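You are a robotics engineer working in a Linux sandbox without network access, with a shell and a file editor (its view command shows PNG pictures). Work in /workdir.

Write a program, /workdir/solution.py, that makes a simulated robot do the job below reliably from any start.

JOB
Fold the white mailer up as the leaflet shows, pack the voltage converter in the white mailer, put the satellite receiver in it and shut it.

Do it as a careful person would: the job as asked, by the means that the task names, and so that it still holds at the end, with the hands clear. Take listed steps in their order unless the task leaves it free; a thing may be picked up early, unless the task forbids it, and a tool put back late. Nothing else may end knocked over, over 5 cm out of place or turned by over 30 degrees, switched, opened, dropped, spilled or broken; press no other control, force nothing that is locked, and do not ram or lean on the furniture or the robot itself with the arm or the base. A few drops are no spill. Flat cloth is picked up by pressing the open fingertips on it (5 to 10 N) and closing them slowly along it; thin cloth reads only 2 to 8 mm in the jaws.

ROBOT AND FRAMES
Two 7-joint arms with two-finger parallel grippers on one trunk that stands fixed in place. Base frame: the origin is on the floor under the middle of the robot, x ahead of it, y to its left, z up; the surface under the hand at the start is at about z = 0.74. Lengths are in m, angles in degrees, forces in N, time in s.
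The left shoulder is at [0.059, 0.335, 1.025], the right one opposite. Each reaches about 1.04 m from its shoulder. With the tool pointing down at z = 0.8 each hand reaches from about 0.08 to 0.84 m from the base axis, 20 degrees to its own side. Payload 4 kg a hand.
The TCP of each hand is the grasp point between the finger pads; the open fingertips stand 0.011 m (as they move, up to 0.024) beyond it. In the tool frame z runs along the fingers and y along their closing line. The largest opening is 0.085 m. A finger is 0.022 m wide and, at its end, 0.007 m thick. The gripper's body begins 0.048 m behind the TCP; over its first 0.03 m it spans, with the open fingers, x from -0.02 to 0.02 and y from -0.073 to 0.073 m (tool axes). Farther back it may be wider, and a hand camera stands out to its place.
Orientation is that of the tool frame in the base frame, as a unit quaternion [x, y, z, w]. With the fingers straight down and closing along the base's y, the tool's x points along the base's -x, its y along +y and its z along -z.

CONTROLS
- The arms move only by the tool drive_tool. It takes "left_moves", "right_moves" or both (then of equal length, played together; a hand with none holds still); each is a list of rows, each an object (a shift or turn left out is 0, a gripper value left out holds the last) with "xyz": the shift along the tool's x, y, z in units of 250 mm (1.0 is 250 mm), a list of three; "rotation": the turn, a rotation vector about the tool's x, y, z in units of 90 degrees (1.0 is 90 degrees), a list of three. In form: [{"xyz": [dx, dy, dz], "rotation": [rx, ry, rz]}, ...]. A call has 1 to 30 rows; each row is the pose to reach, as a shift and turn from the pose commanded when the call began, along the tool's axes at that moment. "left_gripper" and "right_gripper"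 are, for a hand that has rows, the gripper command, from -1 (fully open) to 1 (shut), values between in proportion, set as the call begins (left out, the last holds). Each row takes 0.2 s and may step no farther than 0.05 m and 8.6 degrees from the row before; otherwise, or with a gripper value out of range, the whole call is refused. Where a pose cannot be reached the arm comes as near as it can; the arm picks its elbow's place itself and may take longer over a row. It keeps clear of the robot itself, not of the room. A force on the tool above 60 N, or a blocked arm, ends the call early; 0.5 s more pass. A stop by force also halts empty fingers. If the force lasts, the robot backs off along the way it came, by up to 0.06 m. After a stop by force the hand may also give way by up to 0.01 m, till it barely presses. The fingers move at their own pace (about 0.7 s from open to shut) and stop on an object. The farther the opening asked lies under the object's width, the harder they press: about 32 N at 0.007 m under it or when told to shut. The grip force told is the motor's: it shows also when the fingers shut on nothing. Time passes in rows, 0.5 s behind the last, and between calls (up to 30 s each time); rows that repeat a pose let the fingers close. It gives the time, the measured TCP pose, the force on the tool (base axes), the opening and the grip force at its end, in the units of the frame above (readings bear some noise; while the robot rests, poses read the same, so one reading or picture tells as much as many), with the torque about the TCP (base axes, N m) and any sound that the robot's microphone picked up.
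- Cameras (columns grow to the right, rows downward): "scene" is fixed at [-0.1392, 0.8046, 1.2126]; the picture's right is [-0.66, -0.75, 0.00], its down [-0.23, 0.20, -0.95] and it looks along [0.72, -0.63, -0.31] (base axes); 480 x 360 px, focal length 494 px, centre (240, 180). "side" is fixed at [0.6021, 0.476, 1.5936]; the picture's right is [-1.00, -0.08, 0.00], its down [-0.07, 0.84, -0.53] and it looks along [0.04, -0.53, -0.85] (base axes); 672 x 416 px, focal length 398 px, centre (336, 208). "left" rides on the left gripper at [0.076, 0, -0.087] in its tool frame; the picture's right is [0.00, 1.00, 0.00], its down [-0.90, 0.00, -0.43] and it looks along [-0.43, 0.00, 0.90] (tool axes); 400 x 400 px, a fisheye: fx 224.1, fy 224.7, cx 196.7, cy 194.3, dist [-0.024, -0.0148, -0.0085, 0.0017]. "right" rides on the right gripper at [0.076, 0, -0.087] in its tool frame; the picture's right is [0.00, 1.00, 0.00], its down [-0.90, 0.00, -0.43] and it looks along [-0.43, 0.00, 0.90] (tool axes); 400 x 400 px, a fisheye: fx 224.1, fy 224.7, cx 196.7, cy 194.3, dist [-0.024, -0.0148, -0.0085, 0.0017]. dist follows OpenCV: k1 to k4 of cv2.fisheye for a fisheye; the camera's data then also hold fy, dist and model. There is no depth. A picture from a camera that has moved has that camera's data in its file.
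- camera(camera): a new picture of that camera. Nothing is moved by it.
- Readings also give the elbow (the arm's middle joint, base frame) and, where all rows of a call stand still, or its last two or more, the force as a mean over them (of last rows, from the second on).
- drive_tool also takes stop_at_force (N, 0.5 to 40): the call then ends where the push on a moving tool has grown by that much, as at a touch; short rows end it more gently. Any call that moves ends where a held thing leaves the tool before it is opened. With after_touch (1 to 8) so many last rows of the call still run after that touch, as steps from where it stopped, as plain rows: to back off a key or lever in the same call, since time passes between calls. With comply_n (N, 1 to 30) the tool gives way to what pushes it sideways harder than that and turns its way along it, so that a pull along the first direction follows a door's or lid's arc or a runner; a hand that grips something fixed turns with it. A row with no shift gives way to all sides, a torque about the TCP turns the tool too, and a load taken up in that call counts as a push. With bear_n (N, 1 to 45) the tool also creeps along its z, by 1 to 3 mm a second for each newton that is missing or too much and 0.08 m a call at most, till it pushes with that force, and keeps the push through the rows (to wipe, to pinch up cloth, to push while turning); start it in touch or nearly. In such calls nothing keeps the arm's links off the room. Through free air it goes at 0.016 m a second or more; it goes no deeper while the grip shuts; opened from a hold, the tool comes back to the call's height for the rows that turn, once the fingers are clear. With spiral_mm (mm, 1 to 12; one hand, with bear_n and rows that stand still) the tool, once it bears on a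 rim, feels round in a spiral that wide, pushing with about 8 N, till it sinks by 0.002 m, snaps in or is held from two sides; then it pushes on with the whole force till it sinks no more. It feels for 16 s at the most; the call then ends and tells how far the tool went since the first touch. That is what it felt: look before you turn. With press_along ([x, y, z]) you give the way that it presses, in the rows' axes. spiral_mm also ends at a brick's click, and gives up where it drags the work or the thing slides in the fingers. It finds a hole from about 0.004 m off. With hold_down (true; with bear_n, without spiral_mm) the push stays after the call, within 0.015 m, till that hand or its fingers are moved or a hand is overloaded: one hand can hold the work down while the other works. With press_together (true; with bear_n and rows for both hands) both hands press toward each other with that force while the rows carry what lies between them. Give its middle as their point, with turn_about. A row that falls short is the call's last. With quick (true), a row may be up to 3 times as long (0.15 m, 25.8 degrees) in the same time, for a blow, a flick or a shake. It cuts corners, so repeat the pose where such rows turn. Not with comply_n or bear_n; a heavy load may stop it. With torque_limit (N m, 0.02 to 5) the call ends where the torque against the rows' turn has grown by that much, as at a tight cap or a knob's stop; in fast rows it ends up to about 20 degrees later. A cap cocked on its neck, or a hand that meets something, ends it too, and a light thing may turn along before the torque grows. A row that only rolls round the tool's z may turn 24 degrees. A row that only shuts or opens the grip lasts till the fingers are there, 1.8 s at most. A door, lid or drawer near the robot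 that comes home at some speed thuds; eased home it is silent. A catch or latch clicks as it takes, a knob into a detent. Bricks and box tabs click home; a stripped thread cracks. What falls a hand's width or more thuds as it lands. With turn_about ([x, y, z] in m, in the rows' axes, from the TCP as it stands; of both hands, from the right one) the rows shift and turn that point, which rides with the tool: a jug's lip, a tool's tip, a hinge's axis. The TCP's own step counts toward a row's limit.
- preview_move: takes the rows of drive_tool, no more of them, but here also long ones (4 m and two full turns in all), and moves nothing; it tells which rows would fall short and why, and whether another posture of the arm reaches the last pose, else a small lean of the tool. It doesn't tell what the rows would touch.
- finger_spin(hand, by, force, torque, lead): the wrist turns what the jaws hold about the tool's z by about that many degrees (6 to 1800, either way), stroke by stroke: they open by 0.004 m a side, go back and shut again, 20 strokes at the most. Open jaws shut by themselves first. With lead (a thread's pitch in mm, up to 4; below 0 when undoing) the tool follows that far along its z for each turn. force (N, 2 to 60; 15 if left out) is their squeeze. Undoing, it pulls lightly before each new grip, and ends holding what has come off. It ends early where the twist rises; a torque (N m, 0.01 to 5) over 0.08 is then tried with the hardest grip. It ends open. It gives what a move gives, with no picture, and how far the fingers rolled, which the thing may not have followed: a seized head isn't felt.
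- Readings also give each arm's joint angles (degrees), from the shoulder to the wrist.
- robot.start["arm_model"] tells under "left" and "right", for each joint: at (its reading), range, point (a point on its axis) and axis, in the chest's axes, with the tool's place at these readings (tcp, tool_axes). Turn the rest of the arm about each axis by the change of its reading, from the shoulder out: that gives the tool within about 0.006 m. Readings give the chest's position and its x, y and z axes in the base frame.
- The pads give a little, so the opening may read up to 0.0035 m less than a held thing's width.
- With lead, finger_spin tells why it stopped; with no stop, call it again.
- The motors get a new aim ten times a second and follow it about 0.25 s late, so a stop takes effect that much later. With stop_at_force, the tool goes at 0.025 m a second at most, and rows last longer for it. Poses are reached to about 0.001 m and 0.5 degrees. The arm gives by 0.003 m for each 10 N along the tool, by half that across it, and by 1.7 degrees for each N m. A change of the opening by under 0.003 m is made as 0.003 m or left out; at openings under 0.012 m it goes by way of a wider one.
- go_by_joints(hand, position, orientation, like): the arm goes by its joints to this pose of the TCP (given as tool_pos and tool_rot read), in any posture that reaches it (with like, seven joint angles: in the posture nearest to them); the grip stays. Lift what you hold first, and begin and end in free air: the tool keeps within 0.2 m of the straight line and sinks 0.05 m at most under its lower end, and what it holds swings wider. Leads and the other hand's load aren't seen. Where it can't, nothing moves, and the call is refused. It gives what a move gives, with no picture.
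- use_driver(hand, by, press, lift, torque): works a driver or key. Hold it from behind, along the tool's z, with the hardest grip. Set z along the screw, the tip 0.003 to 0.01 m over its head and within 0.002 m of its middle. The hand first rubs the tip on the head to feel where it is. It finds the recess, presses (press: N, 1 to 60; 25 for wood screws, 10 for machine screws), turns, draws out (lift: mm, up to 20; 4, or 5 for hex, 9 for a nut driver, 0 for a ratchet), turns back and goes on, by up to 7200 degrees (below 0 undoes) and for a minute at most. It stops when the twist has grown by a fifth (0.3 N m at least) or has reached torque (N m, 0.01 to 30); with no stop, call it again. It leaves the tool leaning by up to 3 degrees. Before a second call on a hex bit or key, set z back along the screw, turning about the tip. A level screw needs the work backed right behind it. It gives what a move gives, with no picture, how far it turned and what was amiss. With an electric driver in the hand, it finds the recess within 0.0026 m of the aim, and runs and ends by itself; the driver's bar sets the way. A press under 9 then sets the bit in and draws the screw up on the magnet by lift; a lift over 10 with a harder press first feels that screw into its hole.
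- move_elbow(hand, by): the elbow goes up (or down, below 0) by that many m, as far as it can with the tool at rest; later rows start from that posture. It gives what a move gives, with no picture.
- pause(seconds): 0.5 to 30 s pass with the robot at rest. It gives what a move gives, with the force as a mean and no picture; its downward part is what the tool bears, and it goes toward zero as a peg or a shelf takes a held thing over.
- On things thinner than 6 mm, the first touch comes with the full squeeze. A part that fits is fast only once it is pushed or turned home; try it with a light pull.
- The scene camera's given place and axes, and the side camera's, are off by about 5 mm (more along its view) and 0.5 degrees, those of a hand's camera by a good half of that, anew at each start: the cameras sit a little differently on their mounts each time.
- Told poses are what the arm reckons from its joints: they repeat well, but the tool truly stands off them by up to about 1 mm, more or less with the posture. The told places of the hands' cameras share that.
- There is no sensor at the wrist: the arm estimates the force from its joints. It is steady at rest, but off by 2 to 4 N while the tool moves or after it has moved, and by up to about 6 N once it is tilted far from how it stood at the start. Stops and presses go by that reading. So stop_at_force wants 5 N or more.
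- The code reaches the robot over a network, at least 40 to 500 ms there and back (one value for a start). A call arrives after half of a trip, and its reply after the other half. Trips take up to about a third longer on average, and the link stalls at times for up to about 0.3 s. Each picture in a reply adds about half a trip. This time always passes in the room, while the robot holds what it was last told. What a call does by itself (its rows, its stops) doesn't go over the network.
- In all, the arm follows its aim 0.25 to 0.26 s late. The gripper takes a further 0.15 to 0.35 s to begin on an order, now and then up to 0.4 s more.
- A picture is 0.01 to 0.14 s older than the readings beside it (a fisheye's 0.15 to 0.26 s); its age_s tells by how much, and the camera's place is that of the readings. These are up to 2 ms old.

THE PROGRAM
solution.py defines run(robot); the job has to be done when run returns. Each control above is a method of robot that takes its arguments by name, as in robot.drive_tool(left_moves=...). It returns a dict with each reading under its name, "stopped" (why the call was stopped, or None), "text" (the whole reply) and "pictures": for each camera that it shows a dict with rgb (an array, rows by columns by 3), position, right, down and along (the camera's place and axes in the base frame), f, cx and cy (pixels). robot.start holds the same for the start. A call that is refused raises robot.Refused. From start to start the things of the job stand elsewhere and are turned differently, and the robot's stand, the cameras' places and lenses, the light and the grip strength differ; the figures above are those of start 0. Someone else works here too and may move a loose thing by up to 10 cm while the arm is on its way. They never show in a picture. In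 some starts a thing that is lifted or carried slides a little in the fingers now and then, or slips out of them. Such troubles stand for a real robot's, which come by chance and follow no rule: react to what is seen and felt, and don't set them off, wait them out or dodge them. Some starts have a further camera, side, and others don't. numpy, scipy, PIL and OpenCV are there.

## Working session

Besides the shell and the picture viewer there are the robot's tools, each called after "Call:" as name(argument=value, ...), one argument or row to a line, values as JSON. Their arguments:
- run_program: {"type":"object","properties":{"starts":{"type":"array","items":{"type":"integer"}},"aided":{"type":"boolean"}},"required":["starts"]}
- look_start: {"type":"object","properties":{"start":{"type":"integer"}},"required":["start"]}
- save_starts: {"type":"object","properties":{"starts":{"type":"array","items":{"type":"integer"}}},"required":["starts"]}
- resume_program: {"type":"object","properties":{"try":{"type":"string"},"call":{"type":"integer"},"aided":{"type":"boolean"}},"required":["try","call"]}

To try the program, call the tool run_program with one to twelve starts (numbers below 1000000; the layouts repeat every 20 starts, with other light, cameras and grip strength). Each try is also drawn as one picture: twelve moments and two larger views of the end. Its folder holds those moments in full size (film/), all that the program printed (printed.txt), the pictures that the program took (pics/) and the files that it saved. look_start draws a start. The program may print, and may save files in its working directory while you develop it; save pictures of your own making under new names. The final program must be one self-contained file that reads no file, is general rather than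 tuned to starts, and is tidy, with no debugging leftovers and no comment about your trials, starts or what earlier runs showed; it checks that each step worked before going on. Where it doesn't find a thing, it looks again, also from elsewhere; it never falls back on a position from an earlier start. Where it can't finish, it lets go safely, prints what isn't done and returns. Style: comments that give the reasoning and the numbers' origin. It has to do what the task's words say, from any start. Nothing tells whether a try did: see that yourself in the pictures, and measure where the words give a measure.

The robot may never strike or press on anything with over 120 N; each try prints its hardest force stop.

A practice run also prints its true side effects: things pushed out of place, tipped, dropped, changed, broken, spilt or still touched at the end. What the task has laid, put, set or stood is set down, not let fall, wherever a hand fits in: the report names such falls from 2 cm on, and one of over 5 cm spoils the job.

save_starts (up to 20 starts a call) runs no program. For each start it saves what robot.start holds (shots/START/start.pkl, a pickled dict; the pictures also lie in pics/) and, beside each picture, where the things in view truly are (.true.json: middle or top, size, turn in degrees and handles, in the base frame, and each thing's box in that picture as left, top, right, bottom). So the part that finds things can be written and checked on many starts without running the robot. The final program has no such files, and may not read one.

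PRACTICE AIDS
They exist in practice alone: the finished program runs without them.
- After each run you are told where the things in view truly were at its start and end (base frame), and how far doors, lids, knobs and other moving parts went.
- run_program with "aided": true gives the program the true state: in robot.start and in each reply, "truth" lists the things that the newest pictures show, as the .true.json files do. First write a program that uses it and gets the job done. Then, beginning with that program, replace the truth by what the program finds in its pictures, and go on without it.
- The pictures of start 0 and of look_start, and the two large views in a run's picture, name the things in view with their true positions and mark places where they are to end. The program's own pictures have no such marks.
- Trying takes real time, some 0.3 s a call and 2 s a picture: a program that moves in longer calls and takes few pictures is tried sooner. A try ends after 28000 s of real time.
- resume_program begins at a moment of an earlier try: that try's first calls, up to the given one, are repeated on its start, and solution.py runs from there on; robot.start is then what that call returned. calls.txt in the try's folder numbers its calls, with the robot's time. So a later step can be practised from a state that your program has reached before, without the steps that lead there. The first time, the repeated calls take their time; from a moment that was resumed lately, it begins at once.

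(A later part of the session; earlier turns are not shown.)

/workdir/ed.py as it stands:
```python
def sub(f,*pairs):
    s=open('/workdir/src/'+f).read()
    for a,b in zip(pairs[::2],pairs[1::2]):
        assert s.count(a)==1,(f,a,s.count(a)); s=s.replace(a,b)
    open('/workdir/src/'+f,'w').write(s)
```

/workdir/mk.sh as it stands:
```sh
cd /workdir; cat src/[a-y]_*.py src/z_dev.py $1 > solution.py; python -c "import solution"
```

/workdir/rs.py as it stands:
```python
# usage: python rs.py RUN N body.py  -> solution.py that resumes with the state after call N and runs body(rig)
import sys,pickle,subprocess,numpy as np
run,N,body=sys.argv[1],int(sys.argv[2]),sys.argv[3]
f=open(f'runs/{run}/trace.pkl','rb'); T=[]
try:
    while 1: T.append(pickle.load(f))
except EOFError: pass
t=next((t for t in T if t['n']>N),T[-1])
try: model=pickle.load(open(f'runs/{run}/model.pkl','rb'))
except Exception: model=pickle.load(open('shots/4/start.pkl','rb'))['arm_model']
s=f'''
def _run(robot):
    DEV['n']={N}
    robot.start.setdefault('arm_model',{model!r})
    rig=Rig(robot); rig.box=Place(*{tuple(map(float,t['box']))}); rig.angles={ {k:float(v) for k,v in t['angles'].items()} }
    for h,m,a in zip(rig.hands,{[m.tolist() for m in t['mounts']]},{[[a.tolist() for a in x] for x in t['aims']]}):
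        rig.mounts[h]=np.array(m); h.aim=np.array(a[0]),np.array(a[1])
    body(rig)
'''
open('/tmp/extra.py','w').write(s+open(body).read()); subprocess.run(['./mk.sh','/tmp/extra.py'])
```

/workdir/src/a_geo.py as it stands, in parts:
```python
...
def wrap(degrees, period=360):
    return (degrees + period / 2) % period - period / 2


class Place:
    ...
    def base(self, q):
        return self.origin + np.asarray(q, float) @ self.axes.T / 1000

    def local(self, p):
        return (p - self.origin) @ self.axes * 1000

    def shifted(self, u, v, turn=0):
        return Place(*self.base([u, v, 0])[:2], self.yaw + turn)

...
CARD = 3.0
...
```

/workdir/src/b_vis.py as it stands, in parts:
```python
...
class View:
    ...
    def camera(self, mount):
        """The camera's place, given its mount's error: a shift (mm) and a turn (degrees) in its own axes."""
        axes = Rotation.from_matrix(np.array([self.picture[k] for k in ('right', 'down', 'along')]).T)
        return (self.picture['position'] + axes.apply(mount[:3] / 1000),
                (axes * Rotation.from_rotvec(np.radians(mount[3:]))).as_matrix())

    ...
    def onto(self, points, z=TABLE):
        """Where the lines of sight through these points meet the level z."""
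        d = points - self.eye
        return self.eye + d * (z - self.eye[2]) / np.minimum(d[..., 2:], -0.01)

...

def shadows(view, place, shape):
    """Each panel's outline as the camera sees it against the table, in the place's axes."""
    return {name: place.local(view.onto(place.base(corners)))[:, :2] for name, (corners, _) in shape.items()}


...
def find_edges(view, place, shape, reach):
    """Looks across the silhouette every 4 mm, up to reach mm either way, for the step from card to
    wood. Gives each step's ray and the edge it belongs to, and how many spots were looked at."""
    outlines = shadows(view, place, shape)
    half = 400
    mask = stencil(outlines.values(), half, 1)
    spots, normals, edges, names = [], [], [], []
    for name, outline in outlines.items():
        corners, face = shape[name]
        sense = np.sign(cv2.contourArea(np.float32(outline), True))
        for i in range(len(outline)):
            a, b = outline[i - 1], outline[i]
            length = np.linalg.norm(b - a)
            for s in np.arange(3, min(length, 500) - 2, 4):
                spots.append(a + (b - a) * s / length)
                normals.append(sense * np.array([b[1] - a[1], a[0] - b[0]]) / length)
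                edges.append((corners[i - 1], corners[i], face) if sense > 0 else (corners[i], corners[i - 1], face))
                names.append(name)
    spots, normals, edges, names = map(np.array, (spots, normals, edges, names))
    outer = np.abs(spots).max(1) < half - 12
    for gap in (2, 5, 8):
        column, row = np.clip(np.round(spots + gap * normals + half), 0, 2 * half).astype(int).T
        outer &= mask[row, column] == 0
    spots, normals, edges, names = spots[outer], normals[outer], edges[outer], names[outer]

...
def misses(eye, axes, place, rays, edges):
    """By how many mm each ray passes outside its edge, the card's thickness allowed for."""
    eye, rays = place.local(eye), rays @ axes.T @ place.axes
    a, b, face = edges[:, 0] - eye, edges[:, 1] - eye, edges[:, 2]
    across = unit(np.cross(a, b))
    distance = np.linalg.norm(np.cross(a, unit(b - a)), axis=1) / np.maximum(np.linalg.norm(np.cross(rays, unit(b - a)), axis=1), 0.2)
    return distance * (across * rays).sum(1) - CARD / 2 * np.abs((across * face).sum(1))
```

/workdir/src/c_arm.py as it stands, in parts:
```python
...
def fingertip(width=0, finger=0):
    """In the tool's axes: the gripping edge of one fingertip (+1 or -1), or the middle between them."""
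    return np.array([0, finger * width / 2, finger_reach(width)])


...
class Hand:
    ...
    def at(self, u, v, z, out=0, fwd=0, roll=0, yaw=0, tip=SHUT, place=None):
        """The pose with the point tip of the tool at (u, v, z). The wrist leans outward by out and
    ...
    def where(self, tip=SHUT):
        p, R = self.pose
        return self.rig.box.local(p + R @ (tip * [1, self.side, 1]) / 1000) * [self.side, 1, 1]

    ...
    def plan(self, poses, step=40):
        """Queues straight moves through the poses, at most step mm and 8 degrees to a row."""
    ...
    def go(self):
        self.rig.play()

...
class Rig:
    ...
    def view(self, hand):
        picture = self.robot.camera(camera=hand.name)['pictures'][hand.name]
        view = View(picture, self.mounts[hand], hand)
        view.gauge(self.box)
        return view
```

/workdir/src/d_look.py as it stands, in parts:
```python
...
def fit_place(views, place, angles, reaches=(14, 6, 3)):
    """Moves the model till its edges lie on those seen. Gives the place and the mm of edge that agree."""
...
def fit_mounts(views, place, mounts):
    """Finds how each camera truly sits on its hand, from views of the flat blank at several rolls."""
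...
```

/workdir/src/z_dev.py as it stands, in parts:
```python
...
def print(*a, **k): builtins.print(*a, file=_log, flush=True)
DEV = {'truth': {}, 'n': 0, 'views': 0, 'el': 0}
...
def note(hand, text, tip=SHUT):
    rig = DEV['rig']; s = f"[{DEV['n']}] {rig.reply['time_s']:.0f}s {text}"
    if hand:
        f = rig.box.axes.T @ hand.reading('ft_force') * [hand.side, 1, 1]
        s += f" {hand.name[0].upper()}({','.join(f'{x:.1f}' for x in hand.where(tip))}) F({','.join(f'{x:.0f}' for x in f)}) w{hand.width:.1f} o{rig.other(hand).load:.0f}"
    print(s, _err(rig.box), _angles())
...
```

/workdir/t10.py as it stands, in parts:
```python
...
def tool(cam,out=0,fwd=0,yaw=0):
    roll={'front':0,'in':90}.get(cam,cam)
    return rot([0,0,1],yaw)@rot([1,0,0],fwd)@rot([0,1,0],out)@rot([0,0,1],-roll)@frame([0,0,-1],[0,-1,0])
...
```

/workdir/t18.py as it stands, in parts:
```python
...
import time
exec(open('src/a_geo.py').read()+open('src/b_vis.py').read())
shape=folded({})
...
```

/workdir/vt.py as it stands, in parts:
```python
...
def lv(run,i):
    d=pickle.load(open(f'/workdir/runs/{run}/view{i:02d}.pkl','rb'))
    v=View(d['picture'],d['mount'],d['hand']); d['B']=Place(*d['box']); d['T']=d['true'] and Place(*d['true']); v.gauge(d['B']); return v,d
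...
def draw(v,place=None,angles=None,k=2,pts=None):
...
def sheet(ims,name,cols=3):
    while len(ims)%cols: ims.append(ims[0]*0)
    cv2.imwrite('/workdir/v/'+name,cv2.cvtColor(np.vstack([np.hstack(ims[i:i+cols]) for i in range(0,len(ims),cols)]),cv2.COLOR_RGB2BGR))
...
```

```bash
cd /workdir; cat > lg.sh <<'EOF'
#!/bin/bash
# lg.sh RUN pattern
grep -E "$2" /workdir/runs/$1/log.txt | sed -E 's/the commanded pose is now the measured one//; s/approached as far as the arm can//; s/ d=\(/ (/g' | cut -c1-${3:-170}
EOF
chmod +x lg.sh; for r in 26 23 30 27; do echo "== $r"; ./lg.sh 064_start$r "MOVED|STOP|ELBOW|reach|truth taken|calibrated|Upset|Error"; done; echo; ./lg.sh 064_start23 "hook|fold" | head -8;  ./lg.sh 064_start30 "hook|fold|survey|goal" | head -8; tail -n 22 runs/064_start27/log.txt | cut -c1-150
```

```text
== 26
[29] 55s calibrated 0.36 0.36 [[1.29, 1.28, 0.01, -0.19, 0.37, 0.04], [-2.33, 2.01, -0.67, -0.02, 0.03, -0.27]] (0.7,-0.4,-0.2) 
  MOVED [65] white mailer [0.41  0.065 0.741] -> [0.456, 0.083, 0.742] -90.0 hands [0.4728, 0.2245, 0.8462] [0.4707, -0.0496, 0.847]
  MOVED [140] white mailer [0.478 0.082 0.742] -> [0.481, 0.03, 0.741] -90.0 hands [0.4578, 0.1717, 0.8742] [0.4556, -0.0596, 0.7935]
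  (truth taken)
  (truth taken)
  ELBOW [175] [0.3158, -0.3789, 1.3548]
  (truth taken)
  (truth taken)
  (truth taken)
  MOVED [208] voltage converter [0.484 0.066 0.752] -> [0.467, 0.066, 0.752] -1.0 hands [0.5142, 0.1297, 1.0087] [0.4416, -0.0603, 0.8046]
  MOVED [208] satellite receiver [ 0.483 -0.008  0.752] -> [0.465, -0.007, 0.752] -1.0 hands [0.5142, 0.1297, 1.0087] [0.4416, -0.0603, 0.8046]
  (truth taken)
  (truth taken)
  MOVED [222] white mailer [0.46  0.03  0.742] -> [0.461, 0.14, 0.741] -90.0 hands [0.4423, 0.2307, 0.804] [0.4955, -0.0711, 1.0095]
  MOVED [222] voltage converter [0.466 0.067 0.752] -> [0.466, 0.177, 0.752] -1.0 hands [0.4423, 0.2307, 0.804] [0.4955, -0.0711, 1.0095]
  MOVED [222] satellite receiver [ 0.463 -0.006  0.752] -> [0.462, 0.104, 0.752] -1.0 hands [0.4423, 0.2307, 0.804] [0.4955, -0.0711, 1.0095]
  (truth taken)
  MOVED [235] white mailer [0.461 0.14  0.742] -> [0.46, 0.07, 0.742] -90.0 hands [0.4419, 0.1604, 0.8037] [0.4356, -0.0889, 0.9637]
  MOVED [235] voltage converter [0.466 0.177 0.753] -> [0.465, 0.107, 0.753] -1.0 hands [0.4419, 0.1604, 0.8037] [0.4356, -0.0889, 0.9637]
  MOVED [235] satellite receiver [0.462 0.104 0.753] -> [0.462, 0.034, 0.753] -1.0 hands [0.4419, 0.1604, 0.8037] [0.4356, -0.0889, 0.9637]
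  (truth taken)
== 23
  MOVED [7] white mailer [0.4   0.043 0.741] -> [0.488, 0.087, 0.742] -91.0 hands [0.5098, 0.2264, 0.8469] [0.5114, -0.0467, 0.8468]
  (truth taken)
[21] 39s calibrated 0.43 -0.25 [[2.79, -0.42, -0.82, -0.13, 0.29, -0.16], [0.47, -1.5, -1.63, 0.03, 0.18, -0.1]] (-0.4,0.2,-0.3) 
  MOVED [39] white mailer [0.49  0.086 0.741] -> [0.462, 0.085, 0.742] -90.0 hands [0.4636, 0.222, 0.8468] [0.4636, -0.0512, 0.8468]
  (truth taken)
  STOP [118] stopped in row 5 (right hand): the held thing left the tool;  [-0.3, 0.3, 2.3] [0.6, -0.1, 1.7]
    raise Upset('the tabs do not click')
<run_path>.Upset: the tabs do not click
== 30
  MOVED [7] white mailer [0.423 0.143 0.741] -> [0.471, 0.088, 0.742] -91.0 hands [0.4846, 0.2162, 0.8473] [0.4882, -0.0584, 0.8468]
[21] 22s calibrated 0.45 0.36 [[1.17, 2.45, 0.43, -0.01, -0.58, 0.12], [1.53, 2.99, -3.47, 0.07, 0.03, 0.17]] (-0.2,-0.1,0.1) 
  ELBOW [66] [0.3389, -0.3771, 1.337]
  (truth taken)
  MOVED [106] white mailer [0.48  0.092 0.741] -> [0.493, 0.171, 0.741] -100.0 hands [0.4752, 0.1758, 0.8072] [0.4704, 0.0069, 0.8068]
    raise Upset('the tabs do not click')
<run_path>.Upset: the tabs do not click
== 27
  MOVED [7] white mailer [0.466 0.104 0.741] -> [0.503, 0.097, 0.741] -85.0 hands [0.531, 0.2316, 0.8469] [0.5219, -0.0426, 0.8474]
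[29] 33s calibrated 0.48 0.45 [[-1.53, -0.75, -1.95, -0.1, 0.18, -0.12], [-4.27, -1.2, -3.19, -0.43, 0.24, -0.2]] (-0.8,-0.5,0.0) 
  MOVED [47] white mailer [0.513 0.095 0.741] -> [0.464, 0.087, 0.742] -89.0 hands [0.462, 0.2208, 0.8468] [0.4602, -0.0521, 0.847]
  ELBOW [47] [0.3701, -0.3761, 1.3051]
  (truth taken)
  STOP [128] stopped in row 4 (right hand): the held thing left the tool;  [-0.9, -0.2, 4.2] [-1.8, -1.9, -0.2]
  MOVED [137] white mailer [0.487 0.085 0.742] -> [0.483, 0.031, 0.742] -90.0 hands [0.4646, 0.1729, 0.8779] [0.4565, -0.0599, 0.7935]
  (truth taken)
  (truth taken)
  (truth taken)
  (truth taken)
  MOVED [205] voltage converter [0.489 0.069 0.752] -> [0.468, 0.069, 0.752] -1.0 hands [0.5177, 0.1297, 1.0092] [0.4424, -0.06, 0.805]
  MOVED [205] satellite receiver [ 0.485 -0.004  0.752] -> [0.464, -0.005, 0.752] 0.0 hands [0.5177, 0.1297, 1.0092] [0.4424, -0.06, 0.805]
  (truth taken)
  (truth taken)
  MOVED [219] white mailer [0.458 0.031 0.742] -> [0.461, 0.141, 0.742] -90.0 hands [0.4414, 0.2308, 0.8035] [0.4958, -0.0689, 1.0089]
  MOVED [219] voltage converter [0.465 0.068 0.752] -> [0.468, 0.178, 0.752] -1.0 hands [0.4414, 0.2308, 0.8035] [0.4958, -0.0689, 1.0089]
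  MOVED [219] satellite receiver [ 0.462 -0.005  0.752] -> [0.462, 0.105, 0.752] -1.0 hands [0.4414, 0.2308, 0.8035] [0.4958, -0.0689, 1.0089]
  (truth taken)
  MOVED [232] white mailer [0.461 0.143 0.743] -> [0.46, 0.072, 0.743] -90.0 hands [0.4401, 0.1608, 0.8039] [0.4366, -0.0882, 0.9638]
  MOVED [232] voltage converter [0.468 0.18  0.753] -> [0.467, 0.109, 0.753] -1.0 hands [0.4401, 0.1608, 0.8039] [0.4366, -0.0882, 0.9638]
  MOVED [232] satellite receiver [0.461 0.107 0.753] -> [0.46, 0.035, 0.753] -1.0 hands [0.4401, 0.1608, 0.8039] [0.4366, -0.0882, 0.9638]
  (truth taken)
  STOP [242] stopped in row 3 (right hand): the held thing left the tool;  [-1.8, 1.3, 0.1] [2.3, 0.0, -1.4]

[29] 56s hook lag=6.1 aimed=-8.3 R(31.8,-112.3,-0.1) F(1,-10,2) w85.7 o43 (0.3,2.4,0.3) 
[30] 60s hook16 lag=6.5 R(32.2,-109.4,13.3) F(3,-9,-2) w85.7 o43 (0.5,2.8,0.6) FW=13
[32] 68s front fold R(29.2,-15.9,37.0) F(-0,-3,5) w85.2 o43 (0.6,3.5,0.7) FW=134
[52] 102s hook lag=4.5 aimed=-5.7 R(107.5,203.4,2.5) F(1,6,-0) w85.2 o44 (0.1,0.3,-0.0) 
[53] 106s hook16 lag=3.6 R(107.8,201.9,18.5) F(2,6,-1) w85.2 o44 (0.1,0.4,-0.0) BW=5 L=4
[55] 118s back fold R(113.6,30.7,135.6) F(-0,2,1) w85.2 o44 (0.8,0.5,-0.2) BW=0 L=-1
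[61] 136s back fold R(114.0,-58.8,75.8) F(1,0,1) w85.2 o41 (-0.1,-0.0,-0.0) 
[104] 227s hook lag=5.2 aimed=-5.5 R(218.7,-0.1,0.0) F(8,2,1) w60.7 o44 (0.1,-0.0,-0.0) 
[4] 5s survey 836 (1.5,1.6,-0.1) 
[4] 5s goal 0.475 0.085 (1.5,1.6,-0.1) 
[28] 35s hook lag=6.6 aimed=-7.0 R(30.3,-114.1,0.1) F(1,-10,3) w85.7 o43 (-0.6,-0.1,0.1) 
[29] 38s hook16 lag=6.1 R(31.1,-110.9,13.5) F(1,-8,-4) w85.2 o43 (-0.3,1.1,0.5) FW=13
[31] 46s front fold R(29.9,-16.9,35.3) F(1,-1,-2) w85.2 o42 (-0.0,1.4,0.6) FW=0
[35] 53s goal 0.460 0.085 (-0.8,-0.8,0.2) 
[43] 67s hook lag=4.4 aimed=-5.9 R(107.3,203.3,2.0) F(1,10,-2) w85.2 o43 (-0.1,-0.9,0.2) 
[44] 71s hook16 lag=4.0 R(107.5,202.0,17.9) F(1,6,-1) w85.2 o43 (-0.0,-1.1,0.1) BW=4 L=4 RLW=3
  (truth taken)
[218] 409s pinch L(90.6,-10.8,41.0) F(0,1,-2) w9.6 o0 d=(-0.8,-0.7,-0.3) 
  MOVED [219] white mailer [0.458 0.031 0.742] -> [0.461, 0.141, 0.742] -90.0 hands [0.4414, 0.2308, 0.8035] [0.4958, -0.0689, 1.0089]
  MOVED [219] voltage converter [0.465 0.068 0.752] -> [0.468, 0.178, 0.752] -1.0 hands [0.4414, 0.2308, 0.8035] [0.4958, -0.0689, 1.0089]
  MOVED [219] satellite receiver [ 0.462 -0.005  0.752] -> [0.462, 0.105, 0.752] -1.0 hands [0.4414, 0.2308, 0.8035] [0.4958, -0.0689, 1.0089]
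[219] 412s pinch L(90.9,-9.5,41.1) F(1,-2,13) w9.6 o0 d=(-1.1,1.0,0.0) 
[221] 414s look49 r before d=(-1.1,1.0,0.0) after d=(-1.3,-3.3,-0.7) 
  (truth taken)
[224] 424s wing top R(43.3,49.0,110.1) F(3,-2,-0) w0.0 o8 d=(-0.6,2.0,0.7) L=-5 RLW=172
[227] 436s flap R(-0.1,2.8,150.5) F(2,1,0) w0.0 o8 d=(-0.0,1.0,0.0) L=1 RLW=93
[231] 443s pinch L(91.4,-9.9,41.5) F(1,-1,-1) w9.6 o-1 d=(-1.8,-0.0,0.0) tilt1
  MOVED [232] white mailer [0.461 0.143 0.743] -> [0.46, 0.072, 0.743] -90.0 hands [0.4401, 0.1608, 0.8039] [0.4366, -0.0882, 0.9638]
  MOVED [232] voltage converter [0.468 0.18  0.753] -> [0.467, 0.109, 0.753] -1.0 hands [0.4401, 0.1608, 0.8039] [0.4366, -0.0882, 0.9638]
  MOVED [232] satellite receiver [0.461 0.107 0.753] -> [0.46, 0.035, 0.753] -1.0 hands [0.4401, 0.1608, 0.8039] [0.4366, -0.0882, 0.9638]
[232] 446s pinch L(90.9,-10.8,41.5) F(0,1,-2) w9.6 o-1 d=(-1.7,-0.1,-0.3) tilt1
[237] 452s look51 lr before d=(-1.7,-0.7,-0.3) after d=(-0.2,-3.6,-0.6) 
  (truth taken)
[240] 464s tucked R(-0.8,-24.4,76.5) F(0,-2,3) w40.0 o-1 d=(-1.2,1.5,0.6) L=76 TF=-58
[241] 466s lid down R(-0.7,-38.2,60.0) F(2,-1,9) w56.0 o-1 d=(-1.5,0.7,0.3) L=89 TF=-82
  STOP [242] stopped in row 3 (right hand): the held thing left the tool; the commanded pose is now the measured one [-1.8, 1.3, 0.1] [2.3, 0.0, -1.4]
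[246] 472s look53 lr before d=(-1.4,5.7,0.3) after d=(-0.3,1.6,0.1) L=47 TF=-40
[246] 472s END d=(-0.3,1.6,0.1) 
```

```bash
cd /workdir; cat > b1.py <<'EOF'
def ang(*names): return ' '.join(f"{n}={DEV['truth'].get('white mailer '+n,{}).get('now')}" for n in names)
def body(rig):
    hand=rig.right; tool=dict(fwd=-3, roll=90, tip=fingertip(85, 1),yaw=-19); tip=tool['tip']
    q=rig.box.local(hand.aim[0]+hand.aim[1]@tip/1000); print(q)
    r=150.5-0.7*4.5; base=q+[0,r-np.sqrt(r*r-256),-16]
    arc=lambda z: base-Y*(r-np.sqrt(r*r-z*z))+z*Z
    zs=[*range(18,30,2),*np.arange(30,98.6,4),98.6,73.9,52.8,32.1]
    for i in range(0,len(zs),3):
        hand.plan([hand.at(*arc(z),**tool) for z in zs[i:i+3]],15).go(); z=zs[i:i+3][-1]
        note(hand,f"z={z} lag={np.round(hand.where(tip)-arc(z),1)} "+ang('back wall','lid','right lid wing'),tip)
EOF
python rs.py 064_start23 53 b1.py
```

```text
Traceback (most recent call last):
  File "/workdir/rs.py", line 20, in <module>
    open('/tmp/extra.py','w').write(s+open(body).read()); subprocess.run(['./mk.sh','/tmp/extra.py'])
                                                          ~~~~~~~~~~~~~~^^^^^^^^^^^^^^^^^^^^^^^^^^^^^
OSError: [Errno 8] Exec format error: './mk.sh'
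```

Call:
resume_program(
  try="064_start23",
  call=53,
  aided=true,
)

```text
start 23: the program ran to its end; ended at 159 s after 32 calls; force stops 0; side effects: pm box is still touched; picture: runs/065_start23/film.png
truly, at the start (base frame, m): white mailer middle [0.4, 0.043, 0.741], turned -96.0 degrees; voltage converter middle [0.489, -0.274, 0.761], turned 149.0 degrees; white mailer inside top [0.404, 0.043, 0.743], turned -96.0 degrees; satellite receiver middle [0.441, -0.355, 0.761], turned 149.0 degrees; small work board middle [0.465, -0.314, 0.746], turned 149.0 degrees; white mailer left back ear middle [0.493, 0.148, 0.741], turned to 0.0 degrees (shut 90.0, open 0.0); white mailer left outer wall middle [0.412, 0.167, 0.741], turned to -0.0 degrees (shut 90.0, open 0.0); white mailer back wall middle [0.484, 0.035, 0.741], turned to -0.0 degrees (shut 90.0, open 0.0); white mailer left wall top middle [0.415, 0.2, 0.741], turned to 0.0 degrees (shut 90.0, open 0.0); white mailer left inner wall middle [0.418, 0.234, 0.741], turned to 0.0 degrees (shut 90.0, open 0.0); white mailer left lid wing middle [0.577, 0.131, 0.741], turned to 0.0 degrees (shut 90.0, open 0.0); white mailer left front ear middle [0.328, 0.164, 0.741], turned to -0.0 degrees (shut 90.0, open 0.0); white mailer right inner wall middle [0.381, -0.147, 0.741], turned to 0.0 degrees (shut 90.0, open 0.0); white mailer front wall middle [0.316, 0.051, 0.741], turned to -0.0 degrees (shut 90.0, open 0.0); white mailer lid middle [0.567, 0.027, 0.741], turned to -0.0 degrees (shut 90.0, open 0.0); white mailer right wall top middle [0.385, -0.114, 0.741], turned to 0.0 degrees (shut 90.0, open 0.0)
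truly, at the end (base frame, m): white mailer middle [0.54, 0.092, 0.741], turned -91.0 degrees; voltage converter middle [0.489, -0.274, 0.761], turned 149.0 degrees; white mailer inside top [0.544, 0.092, 0.743], turned -91.0 degrees; satellite receiver middle [0.441, -0.355, 0.761], turned 149.0 degrees; white mailer front wall middle [0.475, 0.094, 0.77], turned to 68.1 degrees (shut 90.0, open 0.0); white mailer back wall middle [0.625, 0.09, 0.741], turned to 0.0 degrees (shut 90.0, open 0.0); white mailer right front ear middle [0.473, -0.02, 0.768], turned to -0.4 degrees (shut 90.0, open 0.0); white mailer left back ear middle [0.626, 0.204, 0.742], turned to 0.1 degrees (shut 90.0, open 0.0); white mailer left outer wall middle [0.543, 0.216, 0.742], turned to 0.0 degrees (shut 90.0, open 0.0); white mailer right outer wall middle [0.538, -0.032, 0.741], turned to 0.0 degrees (shut 90.0, open 0.0); white mailer left front ear middle [0.478, 0.207, 0.768], turned to -0.4 degrees (shut 90.0, open 0.0); white mailer left wall top middle [0.544, 0.25, 0.742], turned to 0.2 degrees (shut 90.0, open 0.0); white mailer right wall top middle [0.537, -0.066, 0.742], turned to 0.1 degrees (shut 90.0, open 0.0); white mailer lid middle [0.708, 0.088, 0.741], turned to -0.0 degrees (shut 90.0, open 0.0); white mailer right back ear middle [0.621, -0.023, 0.742], turned to 0.1 degrees (shut 90.0, open 0.0); white mailer left lid wing middle [0.711, 0.193, 0.742], turned to 0.0 degrees (shut 90.0, open 0.0)
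truly, parts that move: white mailer left back ear turns from 90 (shut) to 0 (open) degrees: 0 at the start, 0 to 0.1 on the way, 0.1 at the end; white mailer left outer wall turns from 90 (shut) to 0 (open) degrees: -0 at the start, -0 to -0 on the way, 0 at the end; white mailer back wall turns from 90 (shut) to 0 (open) degrees: -0 at the start, -0 to 4.6 on the way, 0 at the end; white mailer left wall top turns from 90 (shut) to 0 (open) degrees: 0 at the start, 0 to 0.2 on the way, 0.2 at the end; white mailer left inner wall turns from 90 (shut) to 0 (open) degrees: 0 at the start, 0 to 0 on the way, -0 at the end; white mailer left lid wing turns from 90 (shut) to 0 (open) degrees: 0 at the start, 0 to 0 on the way, 0 at the end; white mailer left front ear turns from 90 (shut) to 0 (open) degrees: -0 at the start, -0.4 to -0 on the way, -0.4 at the end; white mailer right inner wall turns from 90 (shut) to 0 (open) degrees: 0 at the start, 0 to 0 on the way, -0 at the end
```

```bash
cd /workdir; cat runs/$(ls runs | tail -1)/log.txt | cut -c1-200
```

```text
  MOVED [1] white mailer [0.463 0.085 0.741] -> [0.487, 0.137, 0.742] -93.0 hands [0.4985, 0.2549, 1.0516] [0.6221, -0.0071, 0.7699]
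[4] 113s survey 952 d=(-4.7,-3.1,0.0) FW=68
[4] 113s goal 0.550 0.085 d=(-4.7,-3.1,0.0) 
[6] 118s drag L(133.1,10.9,4.6) F(-0,-2,6) w0.0 o5 d=(-4.7,-3.1,0.0) 
[6] 118s drag R(132.2,10.9,4.6) F(0,0,5) w0.0 o6 d=(-4.7,-3.1,0.0) 
  MOVED [7] white mailer [0.487 0.137 0.741] -> [0.54, 0.092, 0.742] -91.0 hands [0.5618, 0.2167, 0.8467] [0.5637, -0.0562, 0.8457]
[12] 124s look5 lr before d=(-7.1,-0.8,-1.6) after d=(-3.5,-1.1,0.0) 
  (truth taken)
[21] 137s calibrated 0.54 -0.16 [[0.88, 1.28, -1.45, 0.11, 0.54, 0.01], [1.42, -1.28, -2.57, 0.01, 0.02, -0.09]] d=(-0.1,-0.5,-0.1) 
[27] 147s look12 r before d=(0.0,-0.5,-0.2) after d=(-0.1,-0.2,-0.2) 
Traceback (most recent call last):
  File "solution.py", line 1166, in run
    try: _run(robot)
         ~~~~^^^^^^^
  File "solution.py", line 946, in run
    front_wall(rig)
    ~~~~~~~~~~^^^^^
  File "solution.py", line 626, in front_wall
    hinge = hook(hand, (u, -114.5), (0, -1), (0, -1), length, 32, 7, **tool)[1] + length
            ~~~~^^^^^^^^^^^^^^^^^^^^^^^^^^^^^^^^^^^^^^^^^^^^^^^^^^^^^^^^^^^^
  File "solution.py", line 601, in hook
    raise Upset('no edge was felt')
<run_path>.Upset: no edge was felt

[32] 159s END d=(0.2,0.0,-0.1) 
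```

```bash
cd /workdir; sed -i '1i #!/bin/bash' mk.sh; python rs.py 064_start23 53 b1.py && tail -n 3 solution.py | cut -c1-80
```

```text
    for i in range(0,len(zs),3):
        hand.plan([hand.at(*arc(z),**tool) for z in zs[i:i+3]],15).go(); z=zs[i:
        note(hand,f"z={z} lag={np.round(hand.where(tip)-arc(z),1)} "+ang('back w
```

Call:
resume_program(
  try="064_start23",
  call=53,
  aided=true,
)

```text
start 23: the program ran to its end; ended at 121 s after 10 calls; force stops 0; side effects: pm box is still touched; picture: runs/066_start23/film.png
truly, at the start (base frame, m): white mailer middle [0.4, 0.043, 0.741], turned -96.0 degrees; voltage converter middle [0.489, -0.274, 0.761], turned 149.0 degrees; white mailer inside top [0.404, 0.043, 0.743], turned -96.0 degrees; satellite receiver middle [0.441, -0.355, 0.761], turned 149.0 degrees; small work board middle [0.465, -0.314, 0.746], turned 149.0 degrees; white mailer left back ear middle [0.493, 0.148, 0.741], turned to 0.0 degrees (shut 90.0, open 0.0); white mailer left outer wall middle [0.412, 0.167, 0.741], turned to -0.0 degrees (shut 90.0, open 0.0); white mailer back wall middle [0.484, 0.035, 0.741], turned to -0.0 degrees (shut 90.0, open 0.0); white mailer left wall top middle [0.415, 0.2, 0.741], turned to 0.0 degrees (shut 90.0, open 0.0); white mailer left inner wall middle [0.418, 0.234, 0.741], turned to 0.0 degrees (shut 90.0, open 0.0); white mailer left lid wing middle [0.577, 0.131, 0.741], turned to 0.0 degrees (shut 90.0, open 0.0); white mailer left front ear middle [0.328, 0.164, 0.741], turned to -0.0 degrees (shut 90.0, open 0.0); white mailer right inner wall middle [0.381, -0.147, 0.741], turned to 0.0 degrees (shut 90.0, open 0.0); white mailer front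 wall middle [0.316, 0.051, 0.741], turned to -0.0 degrees (shut 90.0, open 0.0); white mailer lid middle [0.567, 0.027, 0.741], turned to -0.0 degrees (shut 90.0, open 0.0); white mailer right wall top middle [0.385, -0.114, 0.741], turned to 0.0 degrees (shut 90.0, open 0.0)
truly, at the end (base frame, m): white mailer middle [0.463, 0.084, 0.741], turned -90.0 degrees; voltage converter middle [0.489, -0.274, 0.761], turned 149.0 degrees; white mailer inside top [0.467, 0.084, 0.743], turned -90.0 degrees; satellite receiver middle [0.441, -0.355, 0.761], turned 149.0 degrees; white mailer right lid wing middle [0.63, -0.02, 0.746], turned to 0.7 degrees (shut 90.0, open 0.0); white mailer front wall middle [0.398, 0.084, 0.77], turned to 68.4 degrees (shut 90.0, open 0.0); white mailer right back ear middle [0.546, -0.029, 0.743], turned to 0.0 degrees (shut 90.0, open 0.0); white mailer left front ear middle [0.398, 0.198, 0.769], turned to -0.4 degrees (shut 90.0, open 0.0); white mailer lid middle [0.63, 0.084, 0.746], turned to 0.5 degrees (shut 90.0, open 0.0); white mailer left outer wall middle [0.463, 0.208, 0.742], turned to 0.0 degrees (shut 90.0, open 0.0); white mailer back wall middle [0.547, 0.084, 0.743], turned to 2.1 degrees (shut 90.0, open 0.0); white mailer tuck flap middle [0.709, 0.084, 0.75], turned to -0.3 degrees (shut 90.0, open 0.0); white mailer left wall top middle [0.463, 0.242, 0.742], turned to 0.2 degrees (shut 90.0, open 0.0); white mailer left back ear middle [0.546, 0.198, 0.743], turned to 0.0 degrees (shut 90.0, open 0.0); white mailer right front ear middle [0.398, -0.029, 0.769], turned to -0.4 degrees (shut 90.0, open 0.0); white mailer right outer wall middle [0.463, -0.04, 0.742], turned to 0.0 degrees (shut 90.0, open 0.0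)
truly, parts that move: white mailer left back ear turns from 90 (shut) to 0 (open) degrees: 0 at the start, 0 to 0 on the way, 0 at the end; white mailer left outer wall turns from 90 (shut) to 0 (open) degrees: -0 at the start, -0 to -0 on the way, 0 at the end; white mailer back wall turns from 90 (shut) to 0 (open) degrees: -0 at the start, -0 to 16.8 on the way, 2.1 at the end; white mailer left wall top turns from 90 (shut) to 0 (open) degrees: 0 at the start, 0 to 0.2 on the way, 0.2 at the end; white mailer left inner wall turns from 90 (shut) to 0 (open) degrees: 0 at the start, 0 to 0 on the way, -0 at the end; white mailer left lid wing turns from 90 (shut) to 0 (open) degrees: 0 at the start, 0 to 0 on the way, 0 at the end; white mailer left front ear turns from 90 (shut) to 0 (open) degrees: -0 at the start, -0.4 to -0 on the way, -0.4 at the end; white mailer right inner wall turns from 90 (shut) to 0 (open) degrees: 0 at the start, 0 to 0 on the way, 0 at the end
```

```bash
cd /workdir; cat runs/$(ls runs | tail -1)/log.txt | cut -c1-200
```

```text
[106.14784071 198.24968302  16.        ]
[54] 107s z=22 lag=[1.8 3.7 2.5] back wall=6.1 lid=4.9 right lid wing=2.6 R(107.9,201.2,24.5) F(0,5,0) w85.2 o44 d=(0.2,0.5,-0.1) RLW=3 FW=68 L=5 BW=6
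[55] 108s z=28 lag=[1.8 3.6 2.5] back wall=7.6 lid=6.1 right lid wing=3.1 R(107.9,200.1,30.5) F(1,5,-1) w85.2 o44 d=(0.4,0.6,-0.2) 
[56] 110s z=38.0 lag=[1.7 3.5 2. ] back wall=10.0 lid=7.8 right lid wing=3.9 R(107.9,197.6,40.0) F(2,5,-0) w85.2 o44 d=(0.6,0.6,-0.2) L=8 BW=10
[57] 111s z=50.0 lag=[1.6 3.1 1.6] back wall=13.2 lid=10.2 right lid wing=4.6 R(107.8,193.4,51.6) F(3,4,-1) w85.2 o44 d=(0.7,0.6,-0.2) BW=13
[58] 112s z=62.0 lag=[1.6 3.  1.7] back wall=16.8 lid=12.0 right lid wing=5.2 R(107.8,188.4,63.7) F(2,3,-1) w85.2 o43 d=(0.7,0.6,-0.2) RLW=5 L=12 BW=17
[59] 114s z=74.0 lag=[-0.5  0.1 -0. ] back wall=2.1 lid=0.5 right lid wing=0.7 R(105.7,179.3,74.0) F(1,-0,-0) w85.2 o43 d=(0.7,0.5,-0.2) RLW=1 L=0 BW=2
[60] 116s z=86.0 lag=[-0.5 -0.  -0.4] back wall=2.1 lid=0.5 right lid wing=0.7 R(105.6,171.4,85.6) F(2,0,0) w85.2 o43 d=(0.7,0.5,-0.2) 
[61] 117s z=98.0 lag=[-0.2  0.2 -0.2] back wall=2.1 lid=0.5 right lid wing=0.7 R(105.9,162.0,97.8) F(1,1,0) w85.2 o43 d=(0.7,0.5,-0.2) 
[62] 119s z=52.8 lag=[ 0.2 -0.1 -0.6] back wall=2.1 lid=0.5 right lid wing=0.7 R(106.3,189.2,52.2) F(1,-1,-0) w85.2 o43 d=(0.7,0.5,-0.2) 
[63] 120s z=32.1 lag=[ 0.   0.3 -0.6] back wall=2.1 lid=0.5 right lid wing=0.7 R(106.2,195.9,31.5) F(1,0,1) w85.2 o43 d=(0.7,0.5,-0.2) 
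[63] 120s END d=(0.7,0.5,-0.2) 
```

```bash
cd /workdir; python - <<'EOF'
from vt import *
ims=[]
for run,i in (('064_start27',49),('064_start27',50),('064_start27',51),('064_start26',49),('064_start26',51),('064_start26',53)):
    v,d=lv(run,i); P=d['T'] or d['B']; im=draw(v,P,d['angles'],1.4) if i in (49,) else draw(v,k=1.4); ims.append(im)
    print(run,i,d['hand'],{k[13:]:t['now'] for k,t in d['truth'].items() if 'now' in t and t['n']==d['n'] and ('lid' in k or 'flap' in k or 'back wall' in k)})
sheet(ims,'a.png')
EOF
for r in 26 27; do ./lg.sh 064_start$r "look(2[7-9]|[3-5][0-9]) |flap|wing top|tucked|lid down" 130| tail -n 14; done
```

```text
064_start27 49 right {'back wall': 89.4, 'left lid wing': 92.1, 'lid': -1.1, 'right lid wing': 1.3, 'tuck flap': -0.0}
064_start27 50 left {'left lid wing': 92.1, 'lid': 1.2, 'right lid wing': 92.9, 'tuck flap': 0.0}
064_start27 51 right {'left lid wing': 92.1, 'lid': 1.2, 'right lid wing': 92.9, 'tuck flap': 0.0}
064_start26 49 right {'back wall': 89.4, 'lid': -1.2, 'left lid wing': 93.4, 'right lid wing': 1.3, 'tuck flap': 0.0}
064_start26 51 right {'lid': 0.7, 'left lid wing': 93.4, 'right lid wing': 93.4, 'tuck flap': 55.7}
064_start26 53 right {'lid': 91.3, 'left lid wing': 93.4, 'right lid wing': 93.4}
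[169] 403s look35 lr before (1.1,-1.3,0.3) after (0.6,-4.8,-0.3) 
[180] 421s look39 l before (-0.3,0.2,-0.1) after (0.8,-4.1,-0.2) 
[195] 446s look43 l before (0.3,0.1,-0.3) after (1.2,-4.4,-0.5) 
[204] 462s look45 lr before (0.1,-0.3,0.3) after (0.7,-5.1,-0.2) 
[209] 471s look46 l before (0.7,2.0,-0.6) after (1.7,-3.8,0.2) 
[212] 483s wing top L(43.9,49.4,109.4) F(-0,-3,1) w0.0 o11 (-0.3,-0.0,0.0) L=-7 LLW=172
[218] 494s look48 lr before (-0.3,-2.0,0.6) after (0.4,-5.5,-0.2) L=-1 LLW=94 RWT=86
[224] 507s look49 r before (-0.4,0.9,-0.2) after (-0.8,-4.3,-0.7) 
[227] 520s wing top R(44.3,48.5,109.7) F(1,-2,2) w0.0 o10 (-0.6,1.0,0.7) L=-5 RLW=172
[230] 531s flap R(-0.4,1.9,150.4) F(1,-2,4) w0.0 o7 (-0.5,1.1,0.2) L=-1 RLW=94 TF=109
[240] 548s look51 lr before (-0.3,0.0,0.0) after (0.8,-5.4,-0.2) LWT=89
[243] 562s tucked R(-0.6,-22.8,76.2) F(1,1,4) w41.6 o0 (0.4,3.0,0.0) BW=91 L=68 TF=111
[244] 565s lid down R(-0.2,-35.5,58.9) F(1,1,9) w56.7 o0 (0.2,-0.0,0.0) L=91 TF=88
[248] 571s look53 lr before (0.0,0.0,0.0) after (0.4,-0.7,-0.3) 
[166] 325s look35 lr before (1.9,0.3,0.5) after (-0.6,-2.9,0.3) LIW=96
[177] 339s look39 l before (0.1,0.1,-0.2) after (-0.2,-2.2,-0.1) 
[192] 361s look43 l before (0.0,0.0,0.0) after (0.1,-2.4,0.2) 
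[201] 375s look45 lr before (-0.1,-0.1,0.2) after (-0.3,-2.8,0.2) 
[206] 383s look46 l before (-1.3,1.1,-0.3) after (-0.0,-1.9,1.1) 
[209] 393s wing top L(44.6,48.7,109.3) F(0,-2,-2) w0.0 o8 (-0.9,0.9,-0.4) LLW=172 L=-6
[215] 403s look48 lr before (1.0,-2.4,0.6) after (-0.6,-3.3,0.2) LLW=93 L=-1
[221] 414s look49 r before (-1.1,1.0,0.0) after (-1.3,-3.3,-0.7) 
[224] 424s wing top R(43.3,49.0,110.1) F(3,-2,-0) w0.0 o8 (-0.6,2.0,0.7) L=-5 RLW=172
[227] 436s flap R(-0.1,2.8,150.5) F(2,1,0) w0.0 o8 (-0.0,1.0,0.0) L=1 RLW=93
[237] 452s look51 lr before (-1.7,-0.7,-0.3) after (-0.2,-3.6,-0.6) 
[240] 464s tucked R(-0.8,-24.4,76.5) F(0,-2,3) w40.0 o-1 (-1.2,1.5,0.6) L=76 TF=-58
[241] 466s lid down R(-0.7,-38.2,60.0) F(2,-1,9) w56.0 o-1 (-1.5,0.7,0.3) L=89 TF=-82
[246] 472s look53 lr before (-1.4,5.7,0.3) after (-0.3,1.6,0.1) L=47 TF=-40
```

View /workdir/v/a.png

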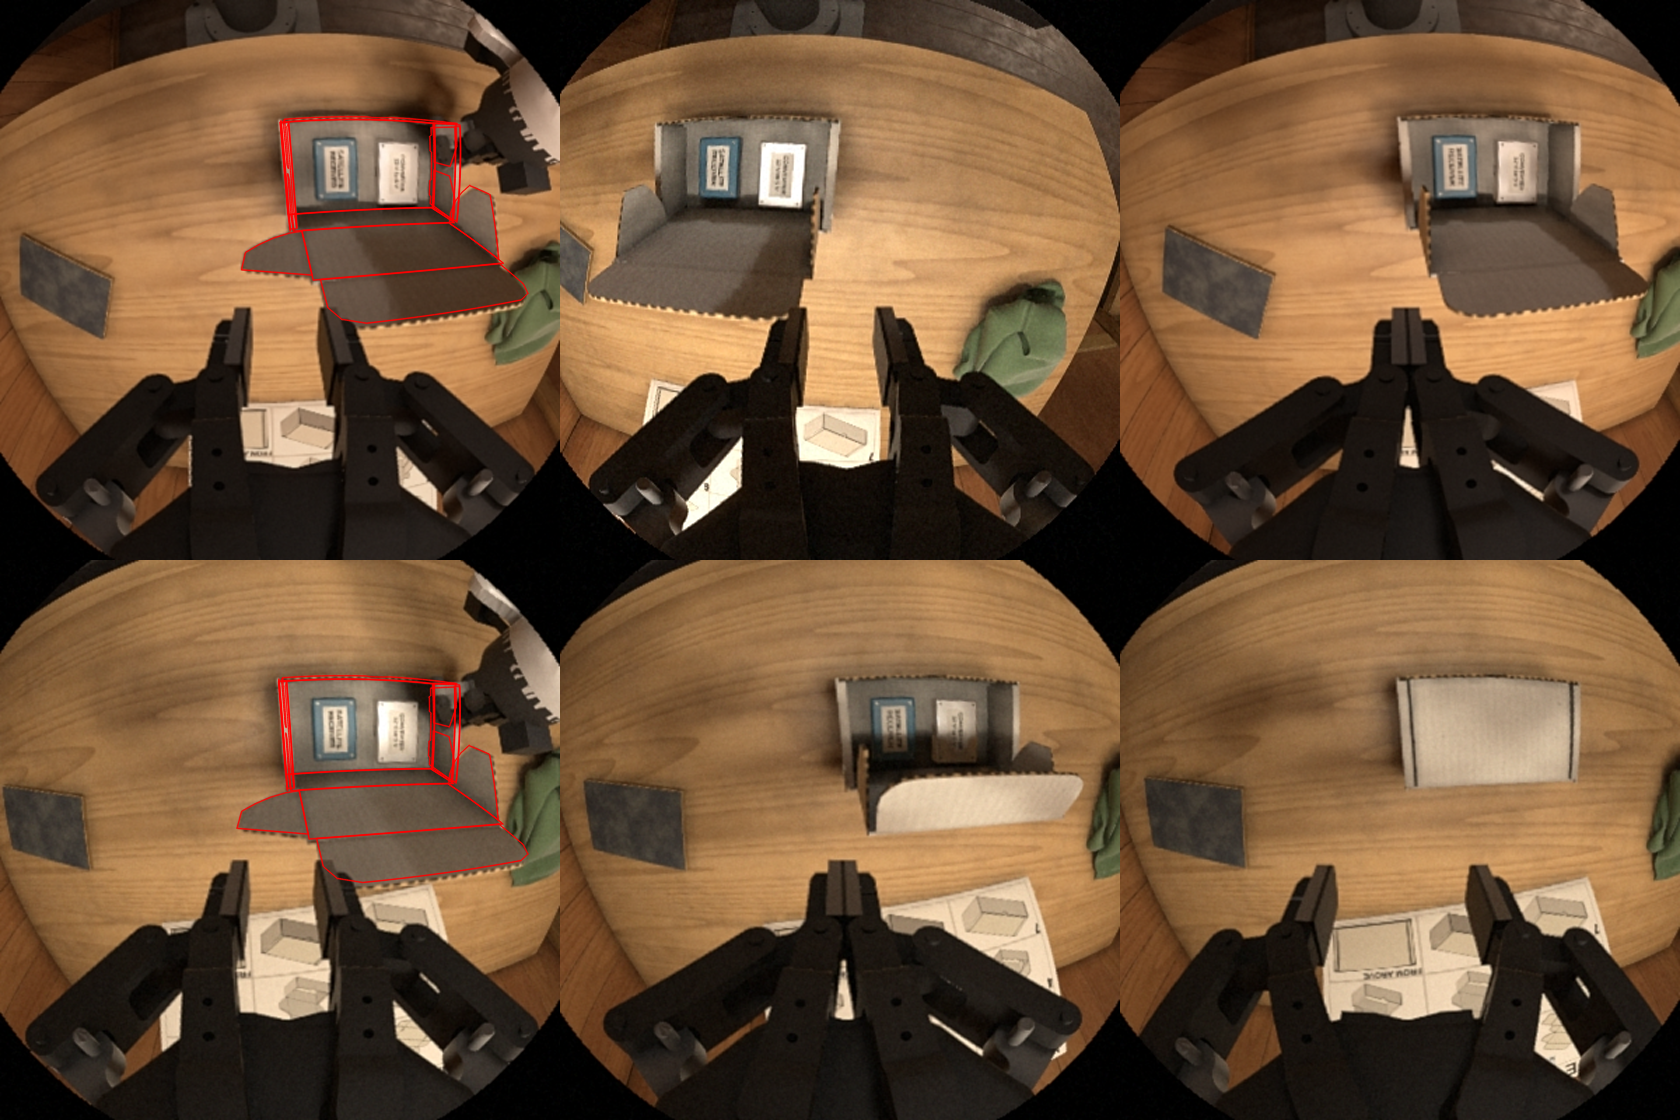

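```bash
cd /workdir; python - <<'EOF'
from ed import sub
sub('b_vis.py','''def shadows(view, place, shape):
    """Each panel's outline as the camera sees it against the table, in the place's axes."""
    return {name: place.local(view.onto(place.base(corners)))[:, :2] for name, (corners, _) in shape.items()}
''','''def faces(view, place, shape):
    """The face that each panel turns to the camera. Only the faces are white: cut edges are brown."""
    eye = place.local(view.eye)
    return {name: corners + normal * np.sign((eye - corners[0]) @ normal) * CARD / 2
            for name, (corners, normal) in shape.items()}


def shadows(view, place, shape):
    """Each panel's outline as the camera sees it against the table, in the place's axes."""
    return {name: place.local(view.onto(place.base(corners)))[:, :2] for name, corners in faces(view, place, shape).items()}
''',"""    for name, outline in outlines.items():
        corners, face = shape[name]
""","""    for name, corners in faces(view, place, shape).items():
        outline = outlines[name]
""","(corners[i - 1], corners[i], face) if sense > 0 else (corners[i], corners[i - 1], face)","(corners[i - 1], corners[i]) if sense > 0 else (corners[i], corners[i - 1])",
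"a, b, face = edges[:, 0] - eye, edges[:, 1] - eye, edges[:, 2]","a, b = edges[:, 0] - eye, edges[:, 1] - eye",
" - CARD / 2 * np.abs((across * face).sum(1))","",", the card's thickness allowed for","")
EOF
cat > t25.py <<'EOF'
from vt import *
import os
def loadall(run):
    return [lv(run,i) for i in range(len(glob.glob(f'runs/{run}/view*.pkl')))]
if __name__=='__main__':
  for run in ('064_start26','064_start27','064_start23','064_start30'):
    V=loadall(run)
    k=next(i for i,(v,d) in enumerate(V) if np.any(d['mount']))
    cal=V[k-6:k]; P,m,sp,bias=fit_mounts([v for v,d in cal],cal[0][1]['B'],{'left':np.zeros(6),'right':np.zeros(6)})
    print(run,'spread %.2f bias %.2f'%(sp,bias),np.round(m['left'],2),np.round(m['right'],2))
    s=''
    for i,(v,d) in enumerate(V):
        if i<k or not d['T'] or np.abs(d['B'].local(v.eye)[:2]).max()>125: continue
        if run[-2:] in('23','30') and i>k+1: break
        v.eye,v.axes=v.camera(m[d['hand']])
        Q,sup=fit_place([v],d['T'].shifted(4,-4,1),d['angles']); e=Q.local(d['T'].origin)
        s+=f"{i}{d['hand'][0]}({e[0]:.1f},{e[1]:.1f},{wrap(d['T'].yaw-Q.yaw):.1f}){sup} "
    print(s)
EOF
python t25.py
```

```text
064_start26 spread 0.36 bias 0.58 [ 1.14  1.54 -0.42 -0.19  0.38  0.06] [-2.11  2.27 -1.07 -0.01  0.01 -0.29]
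17l(0.0,-0.2,-0.2)916 18r(0.3,-1.1,-0.2)1004 19r(0.4,-1.0,-0.0)840 20l(0.7,-0.1,-0.3)400 21r(0.5,-0.6,-0.3)424 22l(1.3,0.3,-0.3)424 23r(0.7,-0.5,-0.3)388 24l(0.9,0.2,-0.3)400 25r(0.6,-0.5,-0.3)384 26r(-0.8,-0.0,-0.4)248 27l(1.2,0.0,-0.2)436 28r(0.4,-0.4,-0.2)480 29l(1.7,0.7,-0.0)216 30l(1.0,0.2,-0.3)432 31r(0.4,-0.7,-0.3)456 32r(-0.4,-1.5,-0.0)256 33l(0.2,-4.5,-1.8)568 34l(0.4,-1.7,-0.3)472 35r(-1.0,-1.8,-0.6)448 39l(0.0,-1.1,-0.3)480 43l(0.4,-1.4,-0.6)476 44l(0.7,-1.8,-0.2)468 45r(0.7,-2.3,-0.4)472 46l(0.7,-0.8,-0.1)348 47l(0.2,-2.1,-0.0)480 48r(0.5,-2.7,-0.3)420 49r(0.4,-0.6,-1.3)320 50l(0.5,-2.1,-0.1)428 51r(0.8,-2.7,0.0)368 52l(-0.0,-1.2,-0.2)504 53r(0.8,-1.6,-0.3)496 
064_start27 spread 0.46 bias 0.68 [-1.69 -0.47 -2.36 -0.09  0.18 -0.09] [-4.14 -0.9  -3.58 -0.41  0.22 -0.21]
17l(-1.3,-0.8,-0.0)772 18r(-1.3,-1.1,0.0)964 19l(-1.5,0.7,-0.1)908 20r(-0.5,-0.9,-0.1)888 21l(-1.5,-0.8,-0.1)688 22r(-0.8,-1.0,-0.1)904 23r(-0.8,-0.9,0.0)700 24l(-0.7,0.0,-0.1)336 25r(-1.1,-0.4,0.0)388 26r(-2.4,0.7,-0.1)232 27l(-1.4,1.5,-0.1)316 28r(-1.0,-0.0,0.0)420 29l(1.1,1.2,0.0)196 30l(-0.7,0.3,-0.1)352 31r(-0.9,-0.2,-0.1)464 32r(-2.1,-0.0,-0.0)244 33l(0.5,-5.9,-2.0)384 34l(-1.1,0.6,0.3)448 35r(-2.0,-0.6,0.5)356 39l(-1.0,0.8,0.3)444 43l(1.3,0.8,0.4)432 44l(1.1,0.6,0.5)412 45r(0.1,-0.6,0.7)384 46l(1.4,0.9,0.8)440 47l(0.9,0.1,0.2)396 48r(-0.2,-0.5,0.2)328 49r(-0.2,0.0,-0.4)372 50l(1.3,-0.5,-0.6)532 51r(0.0,-1.4,0.1)308 52l(0.8,-1.8,0.1)288 53r(-0.1,-2.3,0.0)144 
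064_start23 spread 0.42 bias -0.05 [ 2.74 -0.2  -1.24 -0.12  0.29 -0.14] [ 0.55 -1.22 -2.    0.04  0.17 -0.11]
13l(-0.6,0.0,-0.2)968 
064_start30 spread 0.43 bias 0.57 [ 0.98  2.66  0.02 -0.01 -0.56  0.13] [ 1.66  3.29 -3.82  0.09  0.03  0.15]
13l(-0.9,-1.0,0.2)892 
```

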